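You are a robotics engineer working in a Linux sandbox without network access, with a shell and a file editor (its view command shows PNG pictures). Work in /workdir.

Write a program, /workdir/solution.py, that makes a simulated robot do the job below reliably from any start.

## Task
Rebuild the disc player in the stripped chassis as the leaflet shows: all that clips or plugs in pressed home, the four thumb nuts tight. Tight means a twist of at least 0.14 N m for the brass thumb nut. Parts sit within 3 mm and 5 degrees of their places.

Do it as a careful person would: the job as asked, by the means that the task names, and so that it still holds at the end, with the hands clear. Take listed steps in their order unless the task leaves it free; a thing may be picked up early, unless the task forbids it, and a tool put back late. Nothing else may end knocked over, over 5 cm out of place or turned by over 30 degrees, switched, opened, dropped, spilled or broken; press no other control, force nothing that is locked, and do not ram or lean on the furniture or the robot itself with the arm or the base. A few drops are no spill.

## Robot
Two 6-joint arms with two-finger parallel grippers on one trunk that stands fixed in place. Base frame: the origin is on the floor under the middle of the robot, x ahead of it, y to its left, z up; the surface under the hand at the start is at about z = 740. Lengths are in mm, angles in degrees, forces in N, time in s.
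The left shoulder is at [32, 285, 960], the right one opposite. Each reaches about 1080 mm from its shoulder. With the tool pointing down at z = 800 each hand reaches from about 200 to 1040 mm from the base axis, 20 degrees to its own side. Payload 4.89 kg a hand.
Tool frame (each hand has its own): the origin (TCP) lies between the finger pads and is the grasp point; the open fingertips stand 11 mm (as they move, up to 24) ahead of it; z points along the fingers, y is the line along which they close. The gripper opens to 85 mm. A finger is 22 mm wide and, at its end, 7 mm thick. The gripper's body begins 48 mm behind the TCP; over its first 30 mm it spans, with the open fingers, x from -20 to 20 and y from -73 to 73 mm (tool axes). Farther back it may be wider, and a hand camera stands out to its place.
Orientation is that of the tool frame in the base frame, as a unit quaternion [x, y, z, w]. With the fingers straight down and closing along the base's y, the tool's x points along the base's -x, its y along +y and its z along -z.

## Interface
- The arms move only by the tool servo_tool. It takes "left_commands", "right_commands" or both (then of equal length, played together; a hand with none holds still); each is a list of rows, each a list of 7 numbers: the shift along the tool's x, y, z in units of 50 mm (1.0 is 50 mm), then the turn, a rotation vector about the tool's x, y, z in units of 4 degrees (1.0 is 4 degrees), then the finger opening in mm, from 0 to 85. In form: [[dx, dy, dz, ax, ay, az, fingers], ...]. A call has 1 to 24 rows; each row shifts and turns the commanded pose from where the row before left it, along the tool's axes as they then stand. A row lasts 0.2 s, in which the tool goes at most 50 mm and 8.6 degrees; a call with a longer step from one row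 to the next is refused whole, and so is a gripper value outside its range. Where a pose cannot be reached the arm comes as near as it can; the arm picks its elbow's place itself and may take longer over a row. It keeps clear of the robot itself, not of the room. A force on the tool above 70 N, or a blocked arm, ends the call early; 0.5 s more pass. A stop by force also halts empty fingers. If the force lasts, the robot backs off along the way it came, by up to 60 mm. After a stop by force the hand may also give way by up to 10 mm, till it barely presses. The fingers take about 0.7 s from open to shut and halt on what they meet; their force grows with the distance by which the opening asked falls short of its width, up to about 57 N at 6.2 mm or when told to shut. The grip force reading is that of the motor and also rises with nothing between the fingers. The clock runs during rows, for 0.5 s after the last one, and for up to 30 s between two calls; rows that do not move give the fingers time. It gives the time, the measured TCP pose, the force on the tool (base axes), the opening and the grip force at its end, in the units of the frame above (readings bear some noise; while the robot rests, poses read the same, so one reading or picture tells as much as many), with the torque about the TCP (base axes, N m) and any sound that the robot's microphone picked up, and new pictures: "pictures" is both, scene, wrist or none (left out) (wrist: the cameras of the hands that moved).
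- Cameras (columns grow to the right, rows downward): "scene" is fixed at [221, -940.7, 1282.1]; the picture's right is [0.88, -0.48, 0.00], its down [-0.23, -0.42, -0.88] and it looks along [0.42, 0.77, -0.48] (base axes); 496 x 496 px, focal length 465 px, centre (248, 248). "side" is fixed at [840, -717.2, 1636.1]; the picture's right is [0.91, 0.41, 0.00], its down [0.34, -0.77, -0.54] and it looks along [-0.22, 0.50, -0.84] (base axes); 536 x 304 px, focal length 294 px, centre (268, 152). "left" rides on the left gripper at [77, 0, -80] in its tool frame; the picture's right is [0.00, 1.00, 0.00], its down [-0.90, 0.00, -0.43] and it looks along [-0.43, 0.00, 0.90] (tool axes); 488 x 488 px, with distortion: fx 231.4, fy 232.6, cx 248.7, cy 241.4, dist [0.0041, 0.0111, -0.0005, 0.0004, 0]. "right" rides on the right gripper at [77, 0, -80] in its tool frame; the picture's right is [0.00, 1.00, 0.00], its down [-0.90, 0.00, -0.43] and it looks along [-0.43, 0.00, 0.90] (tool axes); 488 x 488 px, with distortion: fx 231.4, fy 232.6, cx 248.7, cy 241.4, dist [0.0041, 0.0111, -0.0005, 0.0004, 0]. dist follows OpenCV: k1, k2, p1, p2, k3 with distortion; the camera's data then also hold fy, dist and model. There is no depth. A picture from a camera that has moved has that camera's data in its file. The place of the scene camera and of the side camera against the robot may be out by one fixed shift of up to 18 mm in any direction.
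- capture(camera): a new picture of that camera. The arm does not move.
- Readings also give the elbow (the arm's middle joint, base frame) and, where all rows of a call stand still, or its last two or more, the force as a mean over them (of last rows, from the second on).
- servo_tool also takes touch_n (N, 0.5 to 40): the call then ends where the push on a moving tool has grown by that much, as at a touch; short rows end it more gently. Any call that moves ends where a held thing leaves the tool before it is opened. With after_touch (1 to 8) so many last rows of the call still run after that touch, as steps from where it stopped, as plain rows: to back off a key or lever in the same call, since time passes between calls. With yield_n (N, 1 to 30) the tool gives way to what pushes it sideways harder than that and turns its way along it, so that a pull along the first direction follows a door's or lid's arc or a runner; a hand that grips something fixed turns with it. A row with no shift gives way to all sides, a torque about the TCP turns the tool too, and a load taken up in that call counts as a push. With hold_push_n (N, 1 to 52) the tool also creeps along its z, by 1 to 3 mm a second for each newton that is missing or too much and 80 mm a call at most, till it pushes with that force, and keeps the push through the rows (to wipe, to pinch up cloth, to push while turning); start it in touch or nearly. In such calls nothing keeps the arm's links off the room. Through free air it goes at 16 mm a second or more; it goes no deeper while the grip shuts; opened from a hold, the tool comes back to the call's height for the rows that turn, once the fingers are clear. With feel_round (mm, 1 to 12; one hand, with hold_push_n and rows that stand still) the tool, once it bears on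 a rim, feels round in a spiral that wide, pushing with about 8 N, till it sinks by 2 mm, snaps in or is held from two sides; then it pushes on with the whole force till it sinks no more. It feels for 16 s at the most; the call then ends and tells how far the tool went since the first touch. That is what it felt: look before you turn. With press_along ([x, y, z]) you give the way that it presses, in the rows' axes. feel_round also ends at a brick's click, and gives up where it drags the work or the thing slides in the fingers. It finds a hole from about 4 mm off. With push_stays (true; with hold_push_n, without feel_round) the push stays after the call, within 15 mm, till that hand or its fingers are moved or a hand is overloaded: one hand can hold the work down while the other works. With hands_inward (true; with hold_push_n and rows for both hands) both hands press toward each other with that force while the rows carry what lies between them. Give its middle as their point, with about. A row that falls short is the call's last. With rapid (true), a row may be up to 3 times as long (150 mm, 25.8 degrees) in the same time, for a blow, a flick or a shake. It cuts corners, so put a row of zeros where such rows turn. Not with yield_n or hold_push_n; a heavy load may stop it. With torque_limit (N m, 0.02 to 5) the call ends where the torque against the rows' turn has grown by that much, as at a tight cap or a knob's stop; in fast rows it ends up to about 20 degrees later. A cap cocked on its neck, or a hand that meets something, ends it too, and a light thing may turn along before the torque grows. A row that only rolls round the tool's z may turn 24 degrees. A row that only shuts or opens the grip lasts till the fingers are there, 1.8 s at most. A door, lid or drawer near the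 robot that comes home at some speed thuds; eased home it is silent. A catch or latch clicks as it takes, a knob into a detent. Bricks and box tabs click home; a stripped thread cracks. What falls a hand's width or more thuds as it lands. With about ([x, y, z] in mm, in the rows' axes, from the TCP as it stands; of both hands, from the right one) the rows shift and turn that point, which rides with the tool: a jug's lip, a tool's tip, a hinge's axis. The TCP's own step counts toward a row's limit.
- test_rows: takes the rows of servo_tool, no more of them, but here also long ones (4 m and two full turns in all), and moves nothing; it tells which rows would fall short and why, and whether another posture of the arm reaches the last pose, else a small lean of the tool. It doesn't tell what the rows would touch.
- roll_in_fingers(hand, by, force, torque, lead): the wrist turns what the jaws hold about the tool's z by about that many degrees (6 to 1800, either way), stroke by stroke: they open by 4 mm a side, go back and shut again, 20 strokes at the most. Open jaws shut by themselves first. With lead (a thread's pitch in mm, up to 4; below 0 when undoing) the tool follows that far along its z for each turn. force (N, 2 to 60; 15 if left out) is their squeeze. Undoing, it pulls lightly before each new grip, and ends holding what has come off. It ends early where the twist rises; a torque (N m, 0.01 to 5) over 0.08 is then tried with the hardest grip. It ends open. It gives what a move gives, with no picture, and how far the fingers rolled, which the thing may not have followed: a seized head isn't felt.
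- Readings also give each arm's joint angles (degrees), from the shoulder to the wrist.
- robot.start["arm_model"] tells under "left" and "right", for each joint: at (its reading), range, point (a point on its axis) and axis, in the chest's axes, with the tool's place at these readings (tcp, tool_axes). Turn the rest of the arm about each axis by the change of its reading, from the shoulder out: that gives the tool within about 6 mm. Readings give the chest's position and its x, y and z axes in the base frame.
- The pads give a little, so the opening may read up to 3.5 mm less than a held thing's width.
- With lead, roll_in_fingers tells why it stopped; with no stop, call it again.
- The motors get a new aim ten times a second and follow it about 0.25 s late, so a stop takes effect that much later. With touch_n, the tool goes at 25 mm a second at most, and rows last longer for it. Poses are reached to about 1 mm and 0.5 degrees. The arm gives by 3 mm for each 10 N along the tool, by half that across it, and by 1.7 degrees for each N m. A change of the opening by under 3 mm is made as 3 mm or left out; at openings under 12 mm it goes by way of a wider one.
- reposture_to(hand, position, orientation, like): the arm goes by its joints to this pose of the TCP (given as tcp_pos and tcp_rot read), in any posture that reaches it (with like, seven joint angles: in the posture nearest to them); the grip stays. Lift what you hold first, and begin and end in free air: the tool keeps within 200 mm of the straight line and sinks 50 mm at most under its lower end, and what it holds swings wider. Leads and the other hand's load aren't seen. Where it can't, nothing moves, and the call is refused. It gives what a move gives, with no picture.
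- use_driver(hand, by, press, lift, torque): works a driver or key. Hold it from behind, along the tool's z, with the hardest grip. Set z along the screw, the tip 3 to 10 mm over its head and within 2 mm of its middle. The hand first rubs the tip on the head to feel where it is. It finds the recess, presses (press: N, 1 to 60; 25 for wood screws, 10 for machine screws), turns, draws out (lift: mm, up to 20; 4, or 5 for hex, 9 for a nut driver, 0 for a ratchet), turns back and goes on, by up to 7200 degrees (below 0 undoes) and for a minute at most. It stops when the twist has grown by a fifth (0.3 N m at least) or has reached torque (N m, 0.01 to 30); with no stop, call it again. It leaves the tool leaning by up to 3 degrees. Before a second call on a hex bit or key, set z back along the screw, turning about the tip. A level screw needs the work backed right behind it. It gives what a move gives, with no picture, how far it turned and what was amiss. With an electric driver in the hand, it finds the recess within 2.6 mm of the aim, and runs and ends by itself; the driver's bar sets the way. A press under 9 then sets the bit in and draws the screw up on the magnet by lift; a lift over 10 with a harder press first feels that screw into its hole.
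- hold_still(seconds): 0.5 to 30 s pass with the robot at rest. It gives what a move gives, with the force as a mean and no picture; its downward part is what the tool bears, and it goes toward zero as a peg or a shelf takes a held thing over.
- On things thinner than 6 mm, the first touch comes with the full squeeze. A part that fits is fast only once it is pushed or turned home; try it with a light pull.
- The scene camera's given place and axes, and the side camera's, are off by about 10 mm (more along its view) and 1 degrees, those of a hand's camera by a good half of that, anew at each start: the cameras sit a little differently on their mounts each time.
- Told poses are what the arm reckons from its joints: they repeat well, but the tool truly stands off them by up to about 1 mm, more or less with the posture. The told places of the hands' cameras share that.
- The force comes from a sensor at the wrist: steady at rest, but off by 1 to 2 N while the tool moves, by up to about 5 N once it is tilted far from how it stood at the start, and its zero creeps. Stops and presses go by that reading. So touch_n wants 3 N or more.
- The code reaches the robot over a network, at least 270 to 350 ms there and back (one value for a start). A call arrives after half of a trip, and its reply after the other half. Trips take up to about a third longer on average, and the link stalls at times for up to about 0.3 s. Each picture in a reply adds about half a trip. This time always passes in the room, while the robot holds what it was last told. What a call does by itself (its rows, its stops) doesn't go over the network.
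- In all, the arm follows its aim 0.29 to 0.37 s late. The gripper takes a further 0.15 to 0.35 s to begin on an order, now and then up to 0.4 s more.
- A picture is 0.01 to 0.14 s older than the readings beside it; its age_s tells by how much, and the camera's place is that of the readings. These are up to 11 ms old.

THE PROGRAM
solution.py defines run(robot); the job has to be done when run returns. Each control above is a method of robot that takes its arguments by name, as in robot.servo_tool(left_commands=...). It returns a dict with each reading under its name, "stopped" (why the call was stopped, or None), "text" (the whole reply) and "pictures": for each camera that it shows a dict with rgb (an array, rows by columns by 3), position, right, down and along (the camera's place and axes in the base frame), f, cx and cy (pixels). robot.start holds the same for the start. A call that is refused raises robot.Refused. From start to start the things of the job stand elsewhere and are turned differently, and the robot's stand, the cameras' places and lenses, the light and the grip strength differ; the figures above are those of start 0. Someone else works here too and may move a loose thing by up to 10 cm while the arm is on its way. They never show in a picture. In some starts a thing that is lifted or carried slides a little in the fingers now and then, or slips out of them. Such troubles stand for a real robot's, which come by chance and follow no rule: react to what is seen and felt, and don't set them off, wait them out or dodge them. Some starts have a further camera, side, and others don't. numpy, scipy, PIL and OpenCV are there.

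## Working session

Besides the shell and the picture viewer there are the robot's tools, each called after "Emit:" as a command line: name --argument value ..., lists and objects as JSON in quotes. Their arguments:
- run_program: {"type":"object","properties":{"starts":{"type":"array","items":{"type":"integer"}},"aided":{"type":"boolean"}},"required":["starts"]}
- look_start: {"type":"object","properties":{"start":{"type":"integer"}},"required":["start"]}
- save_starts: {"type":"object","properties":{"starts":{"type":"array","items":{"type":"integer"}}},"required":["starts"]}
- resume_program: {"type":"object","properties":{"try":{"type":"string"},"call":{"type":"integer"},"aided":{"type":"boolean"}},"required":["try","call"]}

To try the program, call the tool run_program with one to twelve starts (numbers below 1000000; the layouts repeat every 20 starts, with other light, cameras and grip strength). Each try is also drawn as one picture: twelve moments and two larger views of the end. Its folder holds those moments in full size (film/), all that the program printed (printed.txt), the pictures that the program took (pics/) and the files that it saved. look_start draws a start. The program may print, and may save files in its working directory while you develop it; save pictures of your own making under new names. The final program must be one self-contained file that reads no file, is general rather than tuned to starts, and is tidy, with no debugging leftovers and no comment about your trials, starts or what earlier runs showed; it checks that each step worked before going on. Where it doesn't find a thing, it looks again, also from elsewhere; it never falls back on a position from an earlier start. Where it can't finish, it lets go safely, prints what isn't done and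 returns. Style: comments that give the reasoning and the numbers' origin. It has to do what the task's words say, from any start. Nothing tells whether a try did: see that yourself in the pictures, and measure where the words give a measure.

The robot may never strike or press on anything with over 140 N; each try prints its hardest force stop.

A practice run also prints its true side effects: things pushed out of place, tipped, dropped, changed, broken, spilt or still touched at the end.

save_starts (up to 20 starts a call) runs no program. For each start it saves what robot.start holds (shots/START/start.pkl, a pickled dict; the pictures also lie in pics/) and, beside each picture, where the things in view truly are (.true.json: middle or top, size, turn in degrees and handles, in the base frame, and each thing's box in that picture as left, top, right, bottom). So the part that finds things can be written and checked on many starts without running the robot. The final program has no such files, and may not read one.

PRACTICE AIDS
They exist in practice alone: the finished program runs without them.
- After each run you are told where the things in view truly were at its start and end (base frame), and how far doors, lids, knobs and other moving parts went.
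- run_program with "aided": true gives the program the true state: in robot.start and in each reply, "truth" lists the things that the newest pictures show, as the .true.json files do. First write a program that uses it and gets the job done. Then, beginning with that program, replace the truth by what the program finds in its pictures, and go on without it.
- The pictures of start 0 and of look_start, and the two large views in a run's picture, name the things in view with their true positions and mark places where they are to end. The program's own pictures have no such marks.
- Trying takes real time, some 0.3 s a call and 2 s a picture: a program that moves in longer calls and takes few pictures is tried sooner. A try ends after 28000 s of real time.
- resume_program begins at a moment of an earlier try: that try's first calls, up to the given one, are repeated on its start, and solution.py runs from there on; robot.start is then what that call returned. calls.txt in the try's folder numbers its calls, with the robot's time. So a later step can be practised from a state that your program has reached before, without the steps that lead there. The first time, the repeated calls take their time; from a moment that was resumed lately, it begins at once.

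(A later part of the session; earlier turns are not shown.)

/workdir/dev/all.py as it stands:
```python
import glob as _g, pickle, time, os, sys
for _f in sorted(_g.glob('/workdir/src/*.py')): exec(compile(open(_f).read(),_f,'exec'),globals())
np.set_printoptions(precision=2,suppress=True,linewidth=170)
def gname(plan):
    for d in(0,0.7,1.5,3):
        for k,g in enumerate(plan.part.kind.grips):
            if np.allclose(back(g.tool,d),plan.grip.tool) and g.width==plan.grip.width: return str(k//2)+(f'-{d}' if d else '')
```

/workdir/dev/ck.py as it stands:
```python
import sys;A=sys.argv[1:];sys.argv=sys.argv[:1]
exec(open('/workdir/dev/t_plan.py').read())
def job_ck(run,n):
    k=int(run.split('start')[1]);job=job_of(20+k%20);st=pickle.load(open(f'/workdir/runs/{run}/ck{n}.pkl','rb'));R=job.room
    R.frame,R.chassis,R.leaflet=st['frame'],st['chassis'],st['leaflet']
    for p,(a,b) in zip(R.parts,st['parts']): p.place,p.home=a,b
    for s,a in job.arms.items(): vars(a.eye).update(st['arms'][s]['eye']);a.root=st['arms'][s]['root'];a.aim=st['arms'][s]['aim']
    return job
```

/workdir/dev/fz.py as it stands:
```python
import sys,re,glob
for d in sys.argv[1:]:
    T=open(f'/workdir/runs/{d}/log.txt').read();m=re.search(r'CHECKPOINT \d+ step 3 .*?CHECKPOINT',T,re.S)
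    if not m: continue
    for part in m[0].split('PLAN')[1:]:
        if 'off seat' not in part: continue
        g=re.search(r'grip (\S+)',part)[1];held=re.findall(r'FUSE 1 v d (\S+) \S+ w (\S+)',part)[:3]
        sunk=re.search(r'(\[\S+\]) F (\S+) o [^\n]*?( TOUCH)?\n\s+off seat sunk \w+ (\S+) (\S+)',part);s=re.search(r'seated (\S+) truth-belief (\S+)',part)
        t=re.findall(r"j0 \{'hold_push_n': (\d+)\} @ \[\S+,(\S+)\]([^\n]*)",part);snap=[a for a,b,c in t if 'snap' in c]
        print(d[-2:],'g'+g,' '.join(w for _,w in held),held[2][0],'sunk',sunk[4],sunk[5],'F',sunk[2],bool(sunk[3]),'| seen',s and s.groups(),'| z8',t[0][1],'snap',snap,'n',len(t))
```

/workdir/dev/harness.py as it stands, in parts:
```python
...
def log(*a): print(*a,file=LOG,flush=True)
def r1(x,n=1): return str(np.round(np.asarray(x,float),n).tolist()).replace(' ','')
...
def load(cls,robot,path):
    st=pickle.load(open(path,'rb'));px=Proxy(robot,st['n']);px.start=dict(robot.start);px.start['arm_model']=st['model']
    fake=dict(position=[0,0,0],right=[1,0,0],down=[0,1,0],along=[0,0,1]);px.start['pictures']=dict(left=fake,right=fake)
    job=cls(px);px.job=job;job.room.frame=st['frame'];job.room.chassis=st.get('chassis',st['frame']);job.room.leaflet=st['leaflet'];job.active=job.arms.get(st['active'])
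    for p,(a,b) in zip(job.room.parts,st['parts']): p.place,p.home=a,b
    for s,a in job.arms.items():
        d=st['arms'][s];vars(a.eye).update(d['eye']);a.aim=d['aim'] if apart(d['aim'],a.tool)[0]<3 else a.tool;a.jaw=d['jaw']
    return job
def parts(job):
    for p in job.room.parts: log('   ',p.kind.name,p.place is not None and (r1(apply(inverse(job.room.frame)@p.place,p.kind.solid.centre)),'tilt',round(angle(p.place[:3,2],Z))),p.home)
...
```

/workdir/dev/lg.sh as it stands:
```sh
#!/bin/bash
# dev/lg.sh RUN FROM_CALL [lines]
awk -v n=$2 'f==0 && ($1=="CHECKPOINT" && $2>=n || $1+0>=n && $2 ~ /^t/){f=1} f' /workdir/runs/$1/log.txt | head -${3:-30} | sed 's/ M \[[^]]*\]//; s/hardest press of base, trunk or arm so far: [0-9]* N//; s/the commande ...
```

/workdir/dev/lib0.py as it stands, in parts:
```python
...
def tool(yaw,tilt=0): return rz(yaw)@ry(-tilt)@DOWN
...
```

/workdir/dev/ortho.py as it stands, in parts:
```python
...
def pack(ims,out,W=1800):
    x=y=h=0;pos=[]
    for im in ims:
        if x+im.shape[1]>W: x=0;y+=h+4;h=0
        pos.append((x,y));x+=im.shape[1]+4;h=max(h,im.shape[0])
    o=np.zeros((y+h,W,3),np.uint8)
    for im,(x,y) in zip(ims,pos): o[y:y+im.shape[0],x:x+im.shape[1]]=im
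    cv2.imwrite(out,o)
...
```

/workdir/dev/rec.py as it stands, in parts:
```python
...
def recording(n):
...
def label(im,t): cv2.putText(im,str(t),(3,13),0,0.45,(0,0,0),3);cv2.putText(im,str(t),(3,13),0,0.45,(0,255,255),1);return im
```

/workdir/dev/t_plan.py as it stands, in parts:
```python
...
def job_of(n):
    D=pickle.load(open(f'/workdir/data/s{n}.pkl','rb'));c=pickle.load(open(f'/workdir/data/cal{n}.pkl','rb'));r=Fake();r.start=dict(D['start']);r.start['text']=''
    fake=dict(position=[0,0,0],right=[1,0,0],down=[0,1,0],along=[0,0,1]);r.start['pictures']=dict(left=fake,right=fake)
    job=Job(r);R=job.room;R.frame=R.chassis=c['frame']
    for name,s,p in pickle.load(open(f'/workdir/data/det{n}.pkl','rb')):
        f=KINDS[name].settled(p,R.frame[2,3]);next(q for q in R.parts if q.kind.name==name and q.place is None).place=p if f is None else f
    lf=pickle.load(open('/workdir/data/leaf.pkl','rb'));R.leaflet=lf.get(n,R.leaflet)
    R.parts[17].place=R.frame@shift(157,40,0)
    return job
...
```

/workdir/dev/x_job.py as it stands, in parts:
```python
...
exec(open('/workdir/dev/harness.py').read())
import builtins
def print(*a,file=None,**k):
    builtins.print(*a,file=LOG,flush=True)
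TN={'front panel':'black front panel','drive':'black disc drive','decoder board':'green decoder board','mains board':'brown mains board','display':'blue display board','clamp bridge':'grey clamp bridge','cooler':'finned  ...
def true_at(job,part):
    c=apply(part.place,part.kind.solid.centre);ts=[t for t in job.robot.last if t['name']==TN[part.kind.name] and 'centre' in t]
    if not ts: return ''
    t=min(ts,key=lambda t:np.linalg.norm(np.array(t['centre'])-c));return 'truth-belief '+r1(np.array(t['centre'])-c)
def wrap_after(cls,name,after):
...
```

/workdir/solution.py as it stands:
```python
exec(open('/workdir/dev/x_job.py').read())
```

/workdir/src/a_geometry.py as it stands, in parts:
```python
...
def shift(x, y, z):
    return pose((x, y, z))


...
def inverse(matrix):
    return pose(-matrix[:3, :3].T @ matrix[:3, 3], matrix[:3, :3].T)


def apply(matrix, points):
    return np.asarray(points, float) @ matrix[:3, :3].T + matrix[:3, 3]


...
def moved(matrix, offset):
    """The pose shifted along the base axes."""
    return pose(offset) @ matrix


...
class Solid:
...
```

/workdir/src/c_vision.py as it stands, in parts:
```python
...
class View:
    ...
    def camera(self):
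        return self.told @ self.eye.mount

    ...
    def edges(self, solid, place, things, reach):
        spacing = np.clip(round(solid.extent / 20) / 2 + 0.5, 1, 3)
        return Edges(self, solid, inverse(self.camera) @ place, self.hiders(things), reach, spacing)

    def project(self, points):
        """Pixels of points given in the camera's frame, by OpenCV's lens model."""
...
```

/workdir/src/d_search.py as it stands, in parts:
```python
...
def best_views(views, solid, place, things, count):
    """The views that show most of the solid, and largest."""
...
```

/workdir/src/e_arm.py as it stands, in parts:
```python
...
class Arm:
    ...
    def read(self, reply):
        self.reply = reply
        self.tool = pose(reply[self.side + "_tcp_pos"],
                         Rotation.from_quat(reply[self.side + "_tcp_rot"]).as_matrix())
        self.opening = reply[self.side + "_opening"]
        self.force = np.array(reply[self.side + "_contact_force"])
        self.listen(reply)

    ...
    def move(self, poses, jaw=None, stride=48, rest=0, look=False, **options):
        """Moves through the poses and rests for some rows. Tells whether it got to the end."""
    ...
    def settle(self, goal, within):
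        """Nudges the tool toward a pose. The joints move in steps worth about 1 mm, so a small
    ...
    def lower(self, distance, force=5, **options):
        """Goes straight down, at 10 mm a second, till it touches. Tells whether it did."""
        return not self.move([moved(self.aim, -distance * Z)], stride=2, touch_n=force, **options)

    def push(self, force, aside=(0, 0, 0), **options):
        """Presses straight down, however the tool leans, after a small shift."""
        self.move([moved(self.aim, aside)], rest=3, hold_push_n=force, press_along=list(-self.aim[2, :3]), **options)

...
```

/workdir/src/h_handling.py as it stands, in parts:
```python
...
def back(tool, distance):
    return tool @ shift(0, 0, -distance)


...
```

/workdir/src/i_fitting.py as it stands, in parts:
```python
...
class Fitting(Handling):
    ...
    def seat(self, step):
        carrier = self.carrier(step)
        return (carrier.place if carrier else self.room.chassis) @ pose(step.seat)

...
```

View /workdir/view/a.png

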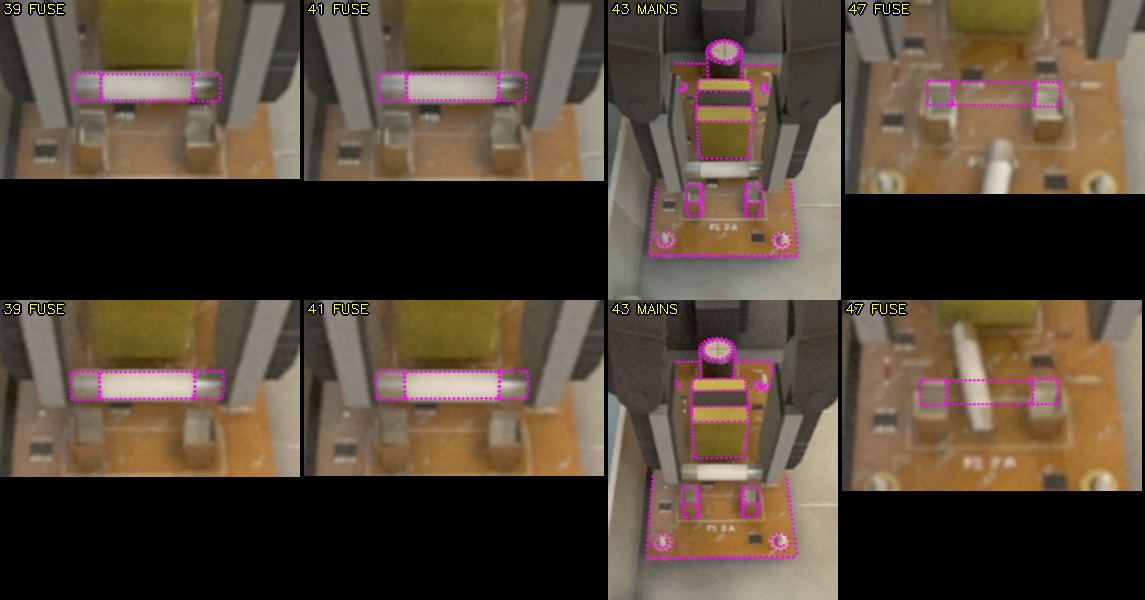

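```bash
cd /workdir; sed -i 's/( TOUCH)?\\n\\s+off/(TOUCH[^\\n]*)?\\n\\s+off/; s/ F (\\S+) o / F (\\S+) M /' dev/fz.py; python dev/fz.py $(cd runs; ls -d 028_*); cat dev/x_fuse2.py | head -40
```

```text
48 g2 0.31 0.54 0.58 [0.58,-0.11,-2.81] sunk [0.7,-0.3,3.9] [-0.1,-0.0,0.2] F [-0.6,0.0,2.9] False | seen ('3.2', '[-0.1,-1.0,5.9]') | z8 64.4 snap ['48'] n 23
49 g1 0.45 0.45 0.51 [1.45,-0.05,-1.35] sunk [-0.3,0.0,5.8] [0.3,-0.0,-0.2] F [0.2,-0.2,1.0] True | seen ('-0.6', '[10.4,4.0,-5.1]') | z8 55.8 snap [] n 5
50 g0 0.51 0.52 0.59 [2.19,-0.0,-3.24] sunk [-0.9,-0.0,5.7] [0.0,0.0,-0.4] F [-0.5,0.5,0.6] True | seen ('3.0', '[-0.7,0.3,5.1]') | z8 64.6 snap ['16'] n 3
51 g0 0.49 0.51 0.55 [1.56,-0.13,-2.62] sunk [-0.1,0.4,6.1] [0.0,0.0,0.1] F [-0.5,0.5,1.5] True | seen ('3.3', '[-0.1,0.9,6.5]') | z8 63.3 snap ['16'] n 3
52 g0 0.43 0.42 0.45 [1.06,-0.13,-0.71] sunk [0.5,0.1,5.3] [-0.1,0.0,-0.1] F [-0.9,-0.2,3.6] False | seen ('3.7', '[-0.7,-0.5,5.1]') | z8 65.5 snap ['16'] n 3
53 g0 0.43 0.42 0.45 [1.1,0.09,-1.47] sunk [-0.3,0.3,6.4] [-0.1,-0.0,0.3] F [-0.4,0.2,1.1] True | seen ('4.1', '[-0.7,-0.2,6.3]') | z8 63.2 snap ['16'] n 3
54 g0 0.39 0.38 0.43 [1.69,0.04,-1.99] sunk [-0.4,-0.2,5.5] [0.2,-0.0,0.3] F [0.4,-0.2,0.0] True | seen ('4.1', '[-0.2,0.3,6.3]') | z8 63.3 snap ['16'] n 3
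55 g0 0.44 0.47 0.49 [1.19,-0.04,-0.86] sunk [-0.1,-0.0,5.6] [-0.1,0.0,0.1] F [0.7,-0.7,0.6] True | seen ('3.4', '[-0.5,-0.2,5.8]') | z8 63.9 snap ['16'] n 3
57 g0 0.38 0.38 0.39 [-0.29,-0.08,0.46] sunk [-0.2,-0.2,5.8] [0.1,0.0,-0.2] F [0.2,0.3,0.3] True | seen ('5.0', '[-0.6,0.2,6.3]') | z8 63.5 snap ['12'] n 2
58 g0 0.32 0.36 0.39 [1.2,-0.12,-0.67] sunk [0.3,0.2,6.0] [-0.0,0.1,0.3] F [-0.1,0.7,0.6] True | seen ('5.7', '[-23.3,0.2,-4.8]') | z8 55.2 snap [] n 5
58 g0 0.35 0.41 0.43 [1.42,-0.12,-0.97] sunk [-0.3,0.0,6.2] [-0.1,0.1,-0.2] F [-1.1,1.5,2.0] True | seen ('-1.4', '[-11.1,0.0,-4.6]') | z8 55.0 snap [] n 5
58 g2 0.34 0.35 0.36 [0.86,-0.05,-0.51] sunk [-0.0,0.1,6.0] [-0.1,0.1,0.2] F [0.3,1.5,1.5] True | seen ('3.9', '[-0.5,0.1,6.3]') | z8 63.9 snap ['16'] n 3
59 g0 0.47 0.48 0.54 [1.83,0.05,-2.21] sunk [0.2,0.3,6.4] [-0.1,0.1,-0.1] F [-0.6,-0.4,1.2] True | seen ('4.0', '[-1.1,-0.5,6.7]') | z8 63.3 snap ['16'] n 3
exec(open('/workdir/dev/harness.py').read())
def run(robot):
    job=load(Job,robot,'/workdir/runs/021_start43/ck112.pkl');arm=job.arms[1];job.active=arm;arm.aim=arm.tool;arm.jaw=0
    part=job.room.parts[3];part.place=job.seat(STEPS[3]);base=arm.tool.copy();F=inverse(job.room.frame);job.robot.job=job
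    def tr():
        t=[t for t in robot.capture(camera='left')['truth'] if 'fuse' in t['name']]
        return t and (r1(np.array(t[0]['centre'])-part.place[:3,3],1),t[0].get('tilt'),t[0].get('foot_top_z'))
    for dx,dy in [(0,y) for y in (-1.5,-.7,0,.4,.8,1.2,1.6,2,2.5,3,3.7)]+[(-1.5,1.2),(1.5,1.2)]:
        g=moved(base,(dx,dy,2.5));arm.move([moved(arm.aim,6*Z)]);arm.move([g],stride=3);arm.settle(g,(.3,.2,1));arm.lower(6,3);z0=apply(F,arm.tool[:3,3]);arm.push(8)
        log('PROBE',dx,dy,r1(z0),r1(apply(F,arm.tool[:3,3])),r1(arm.force),r1(arm.reply['left_moment'],2),tr())
```

```bash
cd /workdir; cat > dev/x_fuse3.py <<'E'
exec(open('/workdir/dev/harness.py').read())
def run(robot):
    job=load(Job,robot,'/workdir/runs/028_start58/ck103.pkl');arm=job.arms[1];job.active=arm;arm.aim=arm.tool;arm.jaw=0
    part=job.room.parts[3];part.place=job.seat(STEPS[3]);base=arm.tool.copy();F=inverse(job.room.frame);job.robot.job=job;K=[0]
    def tr(tag):
        r=robot.capture(camera='left');t=[t for t in r['truth'] if 'fuse' in t['name']];K[0]+=1
        cv2.imwrite(f'p{K[0]}.png',r['pictures']['left']['rgb'][::-1,::-1,::-1])
        log('TRUTH',tag,t and (r1(np.array(t[0]['centre'])-part.place[:3,3],1),{k:v for k,v in t[0].items() if k not in('name','centre','size','box')}),r1(arm.tool[:3,3]-base[:3,3]),arm.opening)
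    tr('held')
    arm.move([],36.5,rest=2);tr('open')
    arm.move([],rest=10);tr('wait')
    arm.move([back(arm.aim,30)],stride=10);tr('up')
E
echo "exec(open('/workdir/dev/x_fuse3.py').read())" > solution.py
```

```text
(no output)
```

Emit:
resume_program --try "028_start58" --call 114 --aided true

```text
start 58: the program ran to its end; ended at 322 s after 7 calls; force stops 0; side effects: none; picture: runs/029_start58/film.png
truly, at the start (base frame, mm): stripped player chassis middle [627.0, -25.0, 777.0], turned -90.0 degrees; mains switch block middle [846.0, 357.0, 759.0], turned -48.0 degrees; blue rubber damper middle [449.0, 173.0, 746.0], turned 16.0 degrees; blue rubber damper middle [458.0, 367.0, 746.0], turned 30.0 degrees; blue rubber damper middle [636.0, 406.0, 754.0], turned 125.0 degrees; blue rubber damper middle [693.0, 423.0, 749.0], turned 173.0 degrees; black disc drive middle [597.0, 260.0, 764.0], turned -90.0 degrees; blue display board middle [816.0, -419.0, 753.0], turned 125.0 degrees; black front panel middle [784.0, 15.0, 771.0], turned -90.0 degrees; brown mains board middle [734.0, 265.0, 762.0], turned 0.0 degrees; green decoder board middle [547.0, -277.0, 762.0], turned 83.0 degrees; white ceramic fuse middle [680.0, 401.0, 751.0], turned 177.0 degrees; finned cooler middle [708.0, -390.0, 758.0], turned -150.0 degrees; tuner module middle [642.0, -374.0, 754.0], turned -146.0 degrees; brass thumb nut middle [558.0, -402.0, 754.0], turned -127.0 degrees; brass thumb nut middle [661.0, -477.0, 749.0], turned -175.0 degrees
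truly, at the end (base frame, mm): stripped player chassis middle [627.0, -25.0, 777.0], turned -90.0 degrees; mains switch block middle [719.0, 113.0, 791.0], turned -90.0 degrees; blue rubber damper middle [449.0, 173.0, 746.0], turned 16.0 degrees; blue rubber damper middle [458.0, 367.0, 746.0], turned 30.0 degrees; black disc drive middle [597.0, 260.0, 764.0], turned -90.0 degrees; blue display board middle [816.0, -419.0, 753.0], turned 125.0 degrees; black front panel middle [784.0, 15.0, 771.0], turned -90.0 degrees; brown mains board middle [635.0, 113.0, 785.0], turned -90.0 degrees; green decoder board middle [642.0, -153.0, 785.0], turned -90.0 degrees; white ceramic fuse middle [573.0, 127.0, 776.0], turned 0.0 degrees; finned cooler middle [708.0, -390.0, 758.0], turned -150.0 degrees; tuner module middle [642.0, -374.0, 754.0], turned -145.0 degrees; brass thumb nut middle [558.0, -402.0, 754.0], turned -127.0 degrees; brass thumb nut middle [661.0, -477.0, 749.0], turned -175.0 degrees; brass thumb nut middle [649.0, -280.0, 754.0], turned -149.0 degrees; brass thumb nut middle [596.0, -463.0, 754.0], turned 153.0 degrees
```

```bash
cd /workdir; cat runs/029_start58/log.txt | cut -c1-250; python -c "
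import cv2,numpy as np
ims=[cv2.resize(cv2.imread(f'/workdir/runs/029_start58/p{k}.png')[150:290,160:320],None,fx=2.8,fy=2.8,interpolation=cv2.INTER_CUBIC) for k in (1,2,3,4)]
cv2.imwrite('/workdir/view/a.png',(255*(np.hstack(ims)/255.)**.7).astype('uint8'))"
```

```text
TRUTH held ('[-0.0,0.4,6.4]', {'yaw': 91.0, 'tilt': 0, 'foot_top_z': [784.0, 790.0]}) [0.0,0.0,0.0] 32.0
  104 t316 l 2r j36  @ [-32.1,137.3,60.4] F [-0.4,0.2,0.7] M [-0.04,-0.06,0.0] o 37.0 0.0 
TRUTH open ('[-22.0,14.4,-4.6]', {'yaw': 0.0, 'tilt': 158, 'foot_top_z': [771.0, 780.0]}) [0.0,0.0,0.0] 37.0
TRUTH wait ('[-22.0,14.4,-4.6]', {'yaw': 0.0, 'tilt': 158, 'foot_top_z': [771.0, 780.0]}) [0.0,0.0,0.0] 37.0
TRUTH up ('[-22.0,14.4,-4.6]', {'yaw': 0.0, 'tilt': 158, 'foot_top_z': [771.0, 780.0]}) [-0.5,0.2,30.3] 37.0
```

View /workdir/view/a.png

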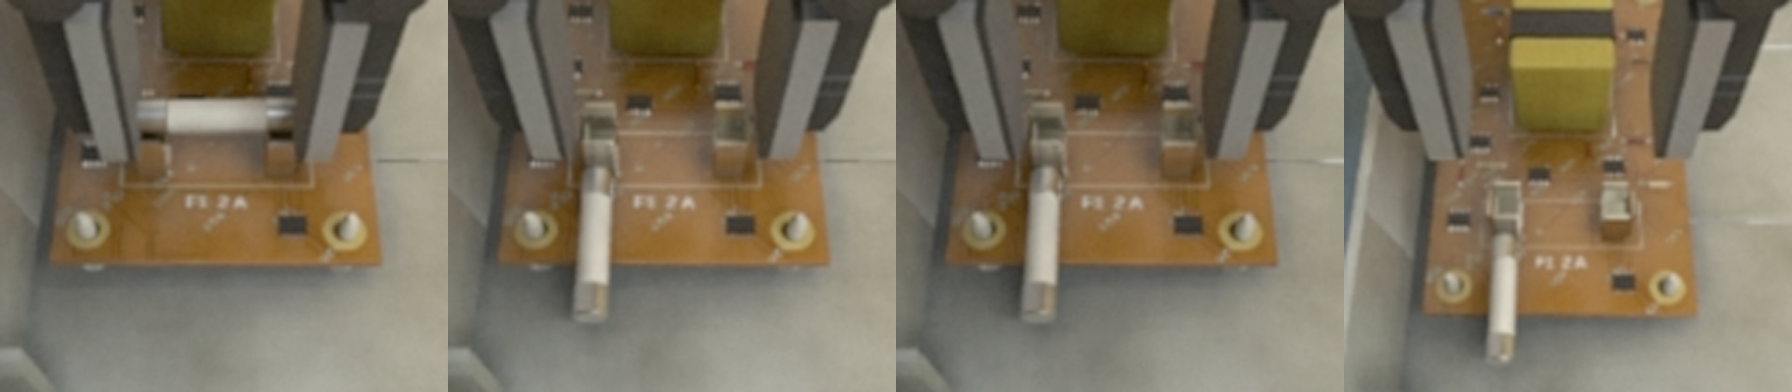

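```bash
cd /workdir; python - <<'E'
s=open('dev/x_fuse3.py').read()
s=s[:s.index("    tr('held')")]+'''    import builtins
    for dx,dy in [(x,0) for x in (-3,-2,-1,0,1,2,3)]+[(0,y) for y in (-2,-1.3,-.6,.6,1.3,2)]+[(0,0)]:
        g=moved(base,(dx,dy,2.5));arm.move([moved(arm.aim,6*Z)]);arm.move([g],stride=3);arm.settle(g,(.3,.3,1));arm.lower(6,3);z0=arm.tool[:3,3]-base[:3,3];arm.push(6)
        log('PROBE',dx,dy,r1(z0),r1(arm.tool[:3,3]-base[:3,3]),r1(arm.force),r1(arm.reply['left_moment'],2))
    tr('pushed')
    arm.move([],36.5,rest=2);tr('open')
    arm.move([back(arm.aim,30)],stride=10);tr('up')
'''
open('dev/x_fuse3.py','w').write(s)
E
W=150 dev/lg.sh 028_start48 112 140 | sed -n '/sunk/,$p' | grep -E "seated|hold_push_n': (8|16|24|52|48)\}" | head -16
```

```text
   seated 3.2 truth-belief [-0.1,-1.0,5.9]
  135 t348 l 4r j0 {'hold_push_n': 8} @ [-31.5,137.6,64.4] F [-2.5,1.2,7.4] o 0.0 33.3 
  137 t352 l 4r j0 {'hold_push_n': 16} @ [-31.7,138.1,63.1] F [0.0,2.6,14.5] o 0.0 34.5 
  139 t355 l 4r j0 {'hold_push_n': 24} @ [-31.6,138.2,62.8] F [-4.1,1.0,25.5] o 0.0 33.1 
  145 t365 l 4r j0 {'hold_push_n': 48} @ [-31.3,138.3,62.6] F [-3.7,1.7,47.7] o 0.0 32.9 
  146 t367 l 4r j0 {'hold_push_n': 52} @ [-31.4,138.4,62.5] F [-3.1,0.2,51.6] o 0.0 32.9 
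   seated 0.8 truth-belief [-0.0,0.3,2.0]
  152 t378 l 4r j0 {'hold_push_n': 8} @ [-32.1,137.9,62.7] F [-2.1,1.3,8.8] o 0.0 34.7 
  154 t381 l 4r j0 {'hold_push_n': 16} @ [-32.1,137.9,62.5] F [-3.9,1.8,14.4] o 0.0 34.5 
  156 t385 l 4r j0 {'hold_push_n': 24} @ [-32.3,138.3,62.4] F [-3.1,-0.6,24.4] o 0.0 32.6 
  162 t395 l 4r j0 {'hold_push_n': 48} @ [-32.4,138.0,59.7] F [-3.1,0.2,49.0] o 0.0 33.2 heard: snap
  198 t469 r 4r j0 {'hold_push_n': 16} @ [17.7,-158.6,84.2] F [-3.3,-0.2,15.4] o 12.1 42.6 
```

Emit:
resume_program --try "028_start58" --call 114 --aided true

```text
start 58: the program ran to its end; ended at 429 s after 92 calls; force stops 0; side effects: none; picture: runs/030_start58/film.png
truly, at the start (base frame, mm): stripped player chassis middle [627.0, -25.0, 777.0], turned -90.0 degrees; mains switch block middle [846.0, 357.0, 759.0], turned -48.0 degrees; blue rubber damper middle [449.0, 173.0, 746.0], turned 16.0 degrees; blue rubber damper middle [458.0, 367.0, 746.0], turned 30.0 degrees; blue rubber damper middle [636.0, 406.0, 754.0], turned 125.0 degrees; blue rubber damper middle [693.0, 423.0, 749.0], turned 173.0 degrees; black disc drive middle [597.0, 260.0, 764.0], turned -90.0 degrees; blue display board middle [816.0, -419.0, 753.0], turned 125.0 degrees; black front panel middle [784.0, 15.0, 771.0], turned -90.0 degrees; brown mains board middle [734.0, 265.0, 762.0], turned 0.0 degrees; green decoder board middle [547.0, -277.0, 762.0], turned 83.0 degrees; white ceramic fuse middle [680.0, 401.0, 751.0], turned 177.0 degrees; finned cooler middle [708.0, -390.0, 758.0], turned -150.0 degrees; tuner module middle [642.0, -374.0, 754.0], turned -146.0 degrees; brass thumb nut middle [558.0, -402.0, 754.0], turned -127.0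 degrees; brass thumb nut middle [661.0, -477.0, 749.0], turned -175.0 degrees
truly, at the end (base frame, mm): stripped player chassis middle [627.0, -25.0, 777.0], turned -90.0 degrees; mains switch block middle [719.0, 113.0, 791.0], turned -90.0 degrees; blue rubber damper middle [449.0, 173.0, 746.0], turned 16.0 degrees; blue rubber damper middle [458.0, 367.0, 746.0], turned 30.0 degrees; black disc drive middle [597.0, 260.0, 764.0], turned -90.0 degrees; blue display board middle [816.0, -419.0, 753.0], turned 125.0 degrees; black front panel middle [784.0, 15.0, 771.0], turned -90.0 degrees; brown mains board middle [635.0, 113.0, 785.0], turned -90.0 degrees; green decoder board middle [642.0, -153.0, 785.0], turned -90.0 degrees; white ceramic fuse middle [595.0, 113.0, 787.0], turned 90.0 degrees; finned cooler middle [708.0, -390.0, 758.0], turned -150.0 degrees; tuner module middle [642.0, -374.0, 754.0], turned -145.0 degrees; brass thumb nut middle [558.0, -402.0, 754.0], turned -127.0 degrees; brass thumb nut middle [661.0, -477.0, 749.0], turned -175.0 degrees; brass thumb nut middle [649.0, -280.0, 754.0], turned -149.0 degrees; brass thumb nut middle [596.0, -463.0, 754.0], turned 153.0 degrees
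```

```bash
cd /workdir; grep -E "PROBE|TRUTH" runs/030_start58/log.txt | cut -c1-200
```

```text
PROBE -3 0 [-3.0,-0.1,0.8] [-3.0,-0.1,0.7] [-0.8,1.2,5.8] [-0.08,0.03,0.01]
PROBE -2 0 [-1.5,-0.1,0.1] [-1.5,-0.1,0.0] [-0.9,1.5,5.3] [-0.15,0.05,-0.02]
PROBE -1 0 [-0.2,0.3,0.1] [-0.2,0.2,-0.1] [-0.9,1.7,5.4] [-0.13,0.03,-0.02]
PROBE 0 0 [0.2,0.0,-0.1] [0.3,0.2,-0.3] [-1.3,1.9,5.0] [-0.06,-0.03,-0.01]
PROBE 1 0 [0.5,0.2,0.2] [0.6,0.1,-0.1] [-1.6,1.6,7.1] [-0.13,0.05,-0.05]
PROBE 2 0 [2.1,0.0,0.6] [2.1,0.1,0.5] [-2.1,1.4,7.5] [-0.14,-0.04,-0.03]
PROBE 3 0 [3.0,-0.1,0.8] [3.0,-0.1,0.8] [-1.6,1.3,5.5] [-0.14,-0.03,-0.02]
PROBE 0 -2 [0.2,-2.2,0.6] [0.2,-2.3,0.4] [-1.2,0.5,5.1] [0.07,0.05,0.03]
PROBE 0 -1.3 [-0.5,-1.5,0.7] [-0.5,-1.6,0.5] [-1.0,0.6,5.2] [0.01,0.04,0.02]
PROBE 0 -0.6 [0.7,-0.4,-0.2] [0.6,-0.4,-0.2] [-0.5,4.0,7.1] [-0.07,-0.03,-0.01]
PROBE 0 0.6 [0.8,0.6,0.5] [0.8,0.5,0.0] [0.2,-0.2,6.5] [-0.22,-0.03,-0.01]
PROBE 0 1.3 [0.2,0.5,0.5] [0.3,0.5,0.2] [-0.8,1.0,5.1] [-0.18,0.07,-0.03]
PROBE 0 2 [-0.2,2.3,0.3] [-0.1,2.3,0.1] [-1.3,0.5,5.3] [-0.08,-0.04,-0.01]
PROBE 0 0 [-0.4,-0.3,0.4] [-0.4,-0.3,0.2] [-1.5,1.2,5.3] [-0.11,-0.05,-0.01]
TRUTH pushed ('[-0.0,0.4,6.4]', {'yaw': 91.0, 'tilt': 0, 'foot_top_z': [784.0, 791.0]}) [-0.4,-0.3,0.2] 32.0
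TRUTH open ('[-0.0,0.4,6.4]', {'yaw': 90.0, 'tilt': 0, 'foot_top_z': [783.0, 790.0]}) [-0.4,-0.3,0.2] 37.0
TRUTH up ('[-0.0,0.4,6.4]', {'yaw': 90.0, 'tilt': 0, 'foot_top_z': [783.0, 790.0]}) [-0.6,-0.3,27.2] 37.0
```

```bash
cd /workdir; cat > dev/t_x.py <<'E'
exec(open('/workdir/dev/ck.py').read())
import glob
for k in range(48,60):
    f=sorted(glob.glob(f'/workdir/runs/028_start{k}/ck*.pkl'),key=lambda f:int(re.findall(r'\d+',f)[-1]))[0]
    a=job_ck(f'028_start{k}',int(re.findall(r'\d+',f)[-1]));b=job_of(20+k%20);o=[]
    for p in a.room.parts[:17]:
        c=apply(inverse(a.room.frame)@p.place,p.kind.solid.centre)
        d=min((apply(inverse(b.room.frame)@q.place,q.kind.solid.centre) for q in b.room.parts if q.kind is p.kind),key=lambda d:np.linalg.norm(d-c))
        if np.linalg.norm(d-c)>4: o.append(f'{p.kind.name}{d.round()}->{c.round()}')
    print(k,*o)
E
python dev/t_x.py; ls runs/028_start56/ | tr '\n' ' '
```

```text
48
49
50
51
52
53
54
55
56 fuse[-118.  234.   11.]->[221. 213.  -4.]
57
58
59
calls.txt ck103.pkl ck121.pkl ck30.pkl ck56.pkl ck86.pkl film.png fit1.pkl fit10.pkl fit11.pkl fit12.pkl fit13.pkl fit14.pkl fit15.pkl fit16.pkl fit17.pkl fit18.pkl fit19.pkl fit2.pkl fit20.pkl fit21.pkl fit22.pkl fit23.pkl fit24.pkl fit25.pkl fit26.pkl fit27.pkl fit28.pkl fit29.pkl fit3.pkl fit30.pkl fit31.pkl fit32.pkl fit33.pkl fit4.pkl fit5.pkl fit6.pkl fit7.pkl fit8.pkl fit9.pkl log.txt printed.txt solution.py 
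```

View /workdir/runs/028_start56/film.png

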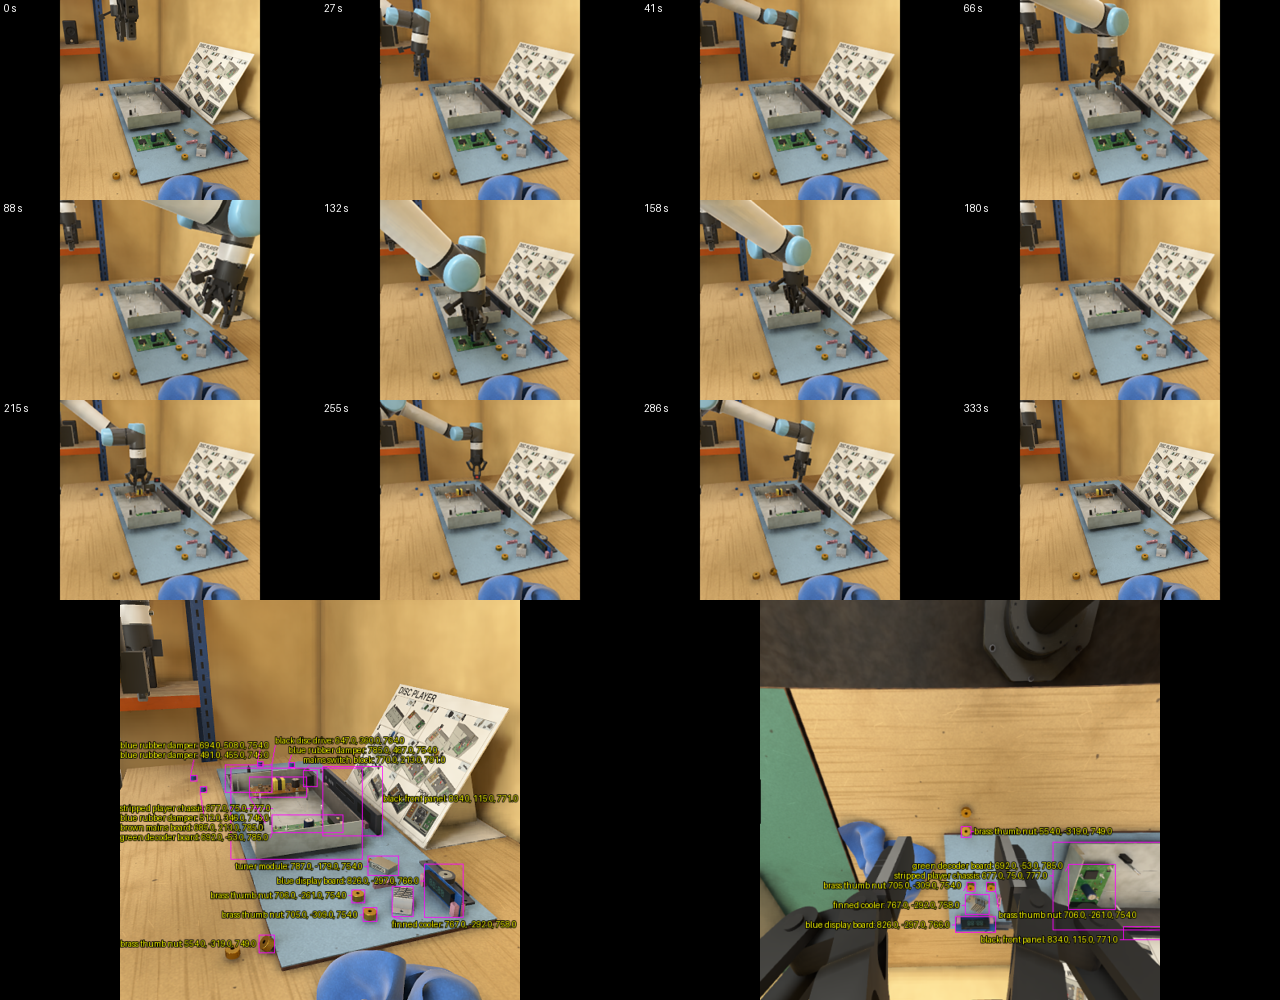

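```bash
cd /workdir; cat > dev/t_x.py <<'E'
exec(open('/workdir/dev/ck.py').read())
job=job_ck('028_start56',103);L=inverse(job.room.frame)@job.room.parts[3].place
D,E,V=recording(36);F=D['frame'];P=F@L;lf=pickle.load(open('/workdir/data/leaf.pkl','rb'))[36];print(lf[:3,3],job.room.leaflet[:3,3])
vs=best_views(V['left']+V['right'],FUSE,P,[(CHASSIS,F),(PANEL,F@shift(157,40,0))],4);ims=[]
B=Solid(box('',(-25,25),(-25,25),(0,.1)))
for v in vs:
    c=v.project(apply(inverse(v.camera),P[:3,3])).astype(int);lo=np.maximum(c-55,0);hi=np.minimum(c+55,487);k=4
    im=cv2.resize(np.ascontiguousarray(v.rgb[lo[1]:hi[1],lo[0]:hi[0],::-1]),None,fx=k,fy=k,interpolation=cv2.INTER_CUBIC)
    for s,p,col in((FUSE,P,(255,0,255)),(SHEET,F@lf,(0,255,0))):
        e=v.edges(s,p,(),2)
        for q in ((e.pixels-lo+.5)*k)[::2]: cv2.circle(im,tuple(q.astype(int).tolist()),1,col,-1)
    ims.append(label(np.ascontiguousarray(im[::-1,::-1]),apply(inverse(F),v.camera[:3,3]).round()))
pack(ims)
E
python dev/t_x.py
```

```text
[217.8  -1.2  -2.4] [218.1   -1.81  -2.35]
```

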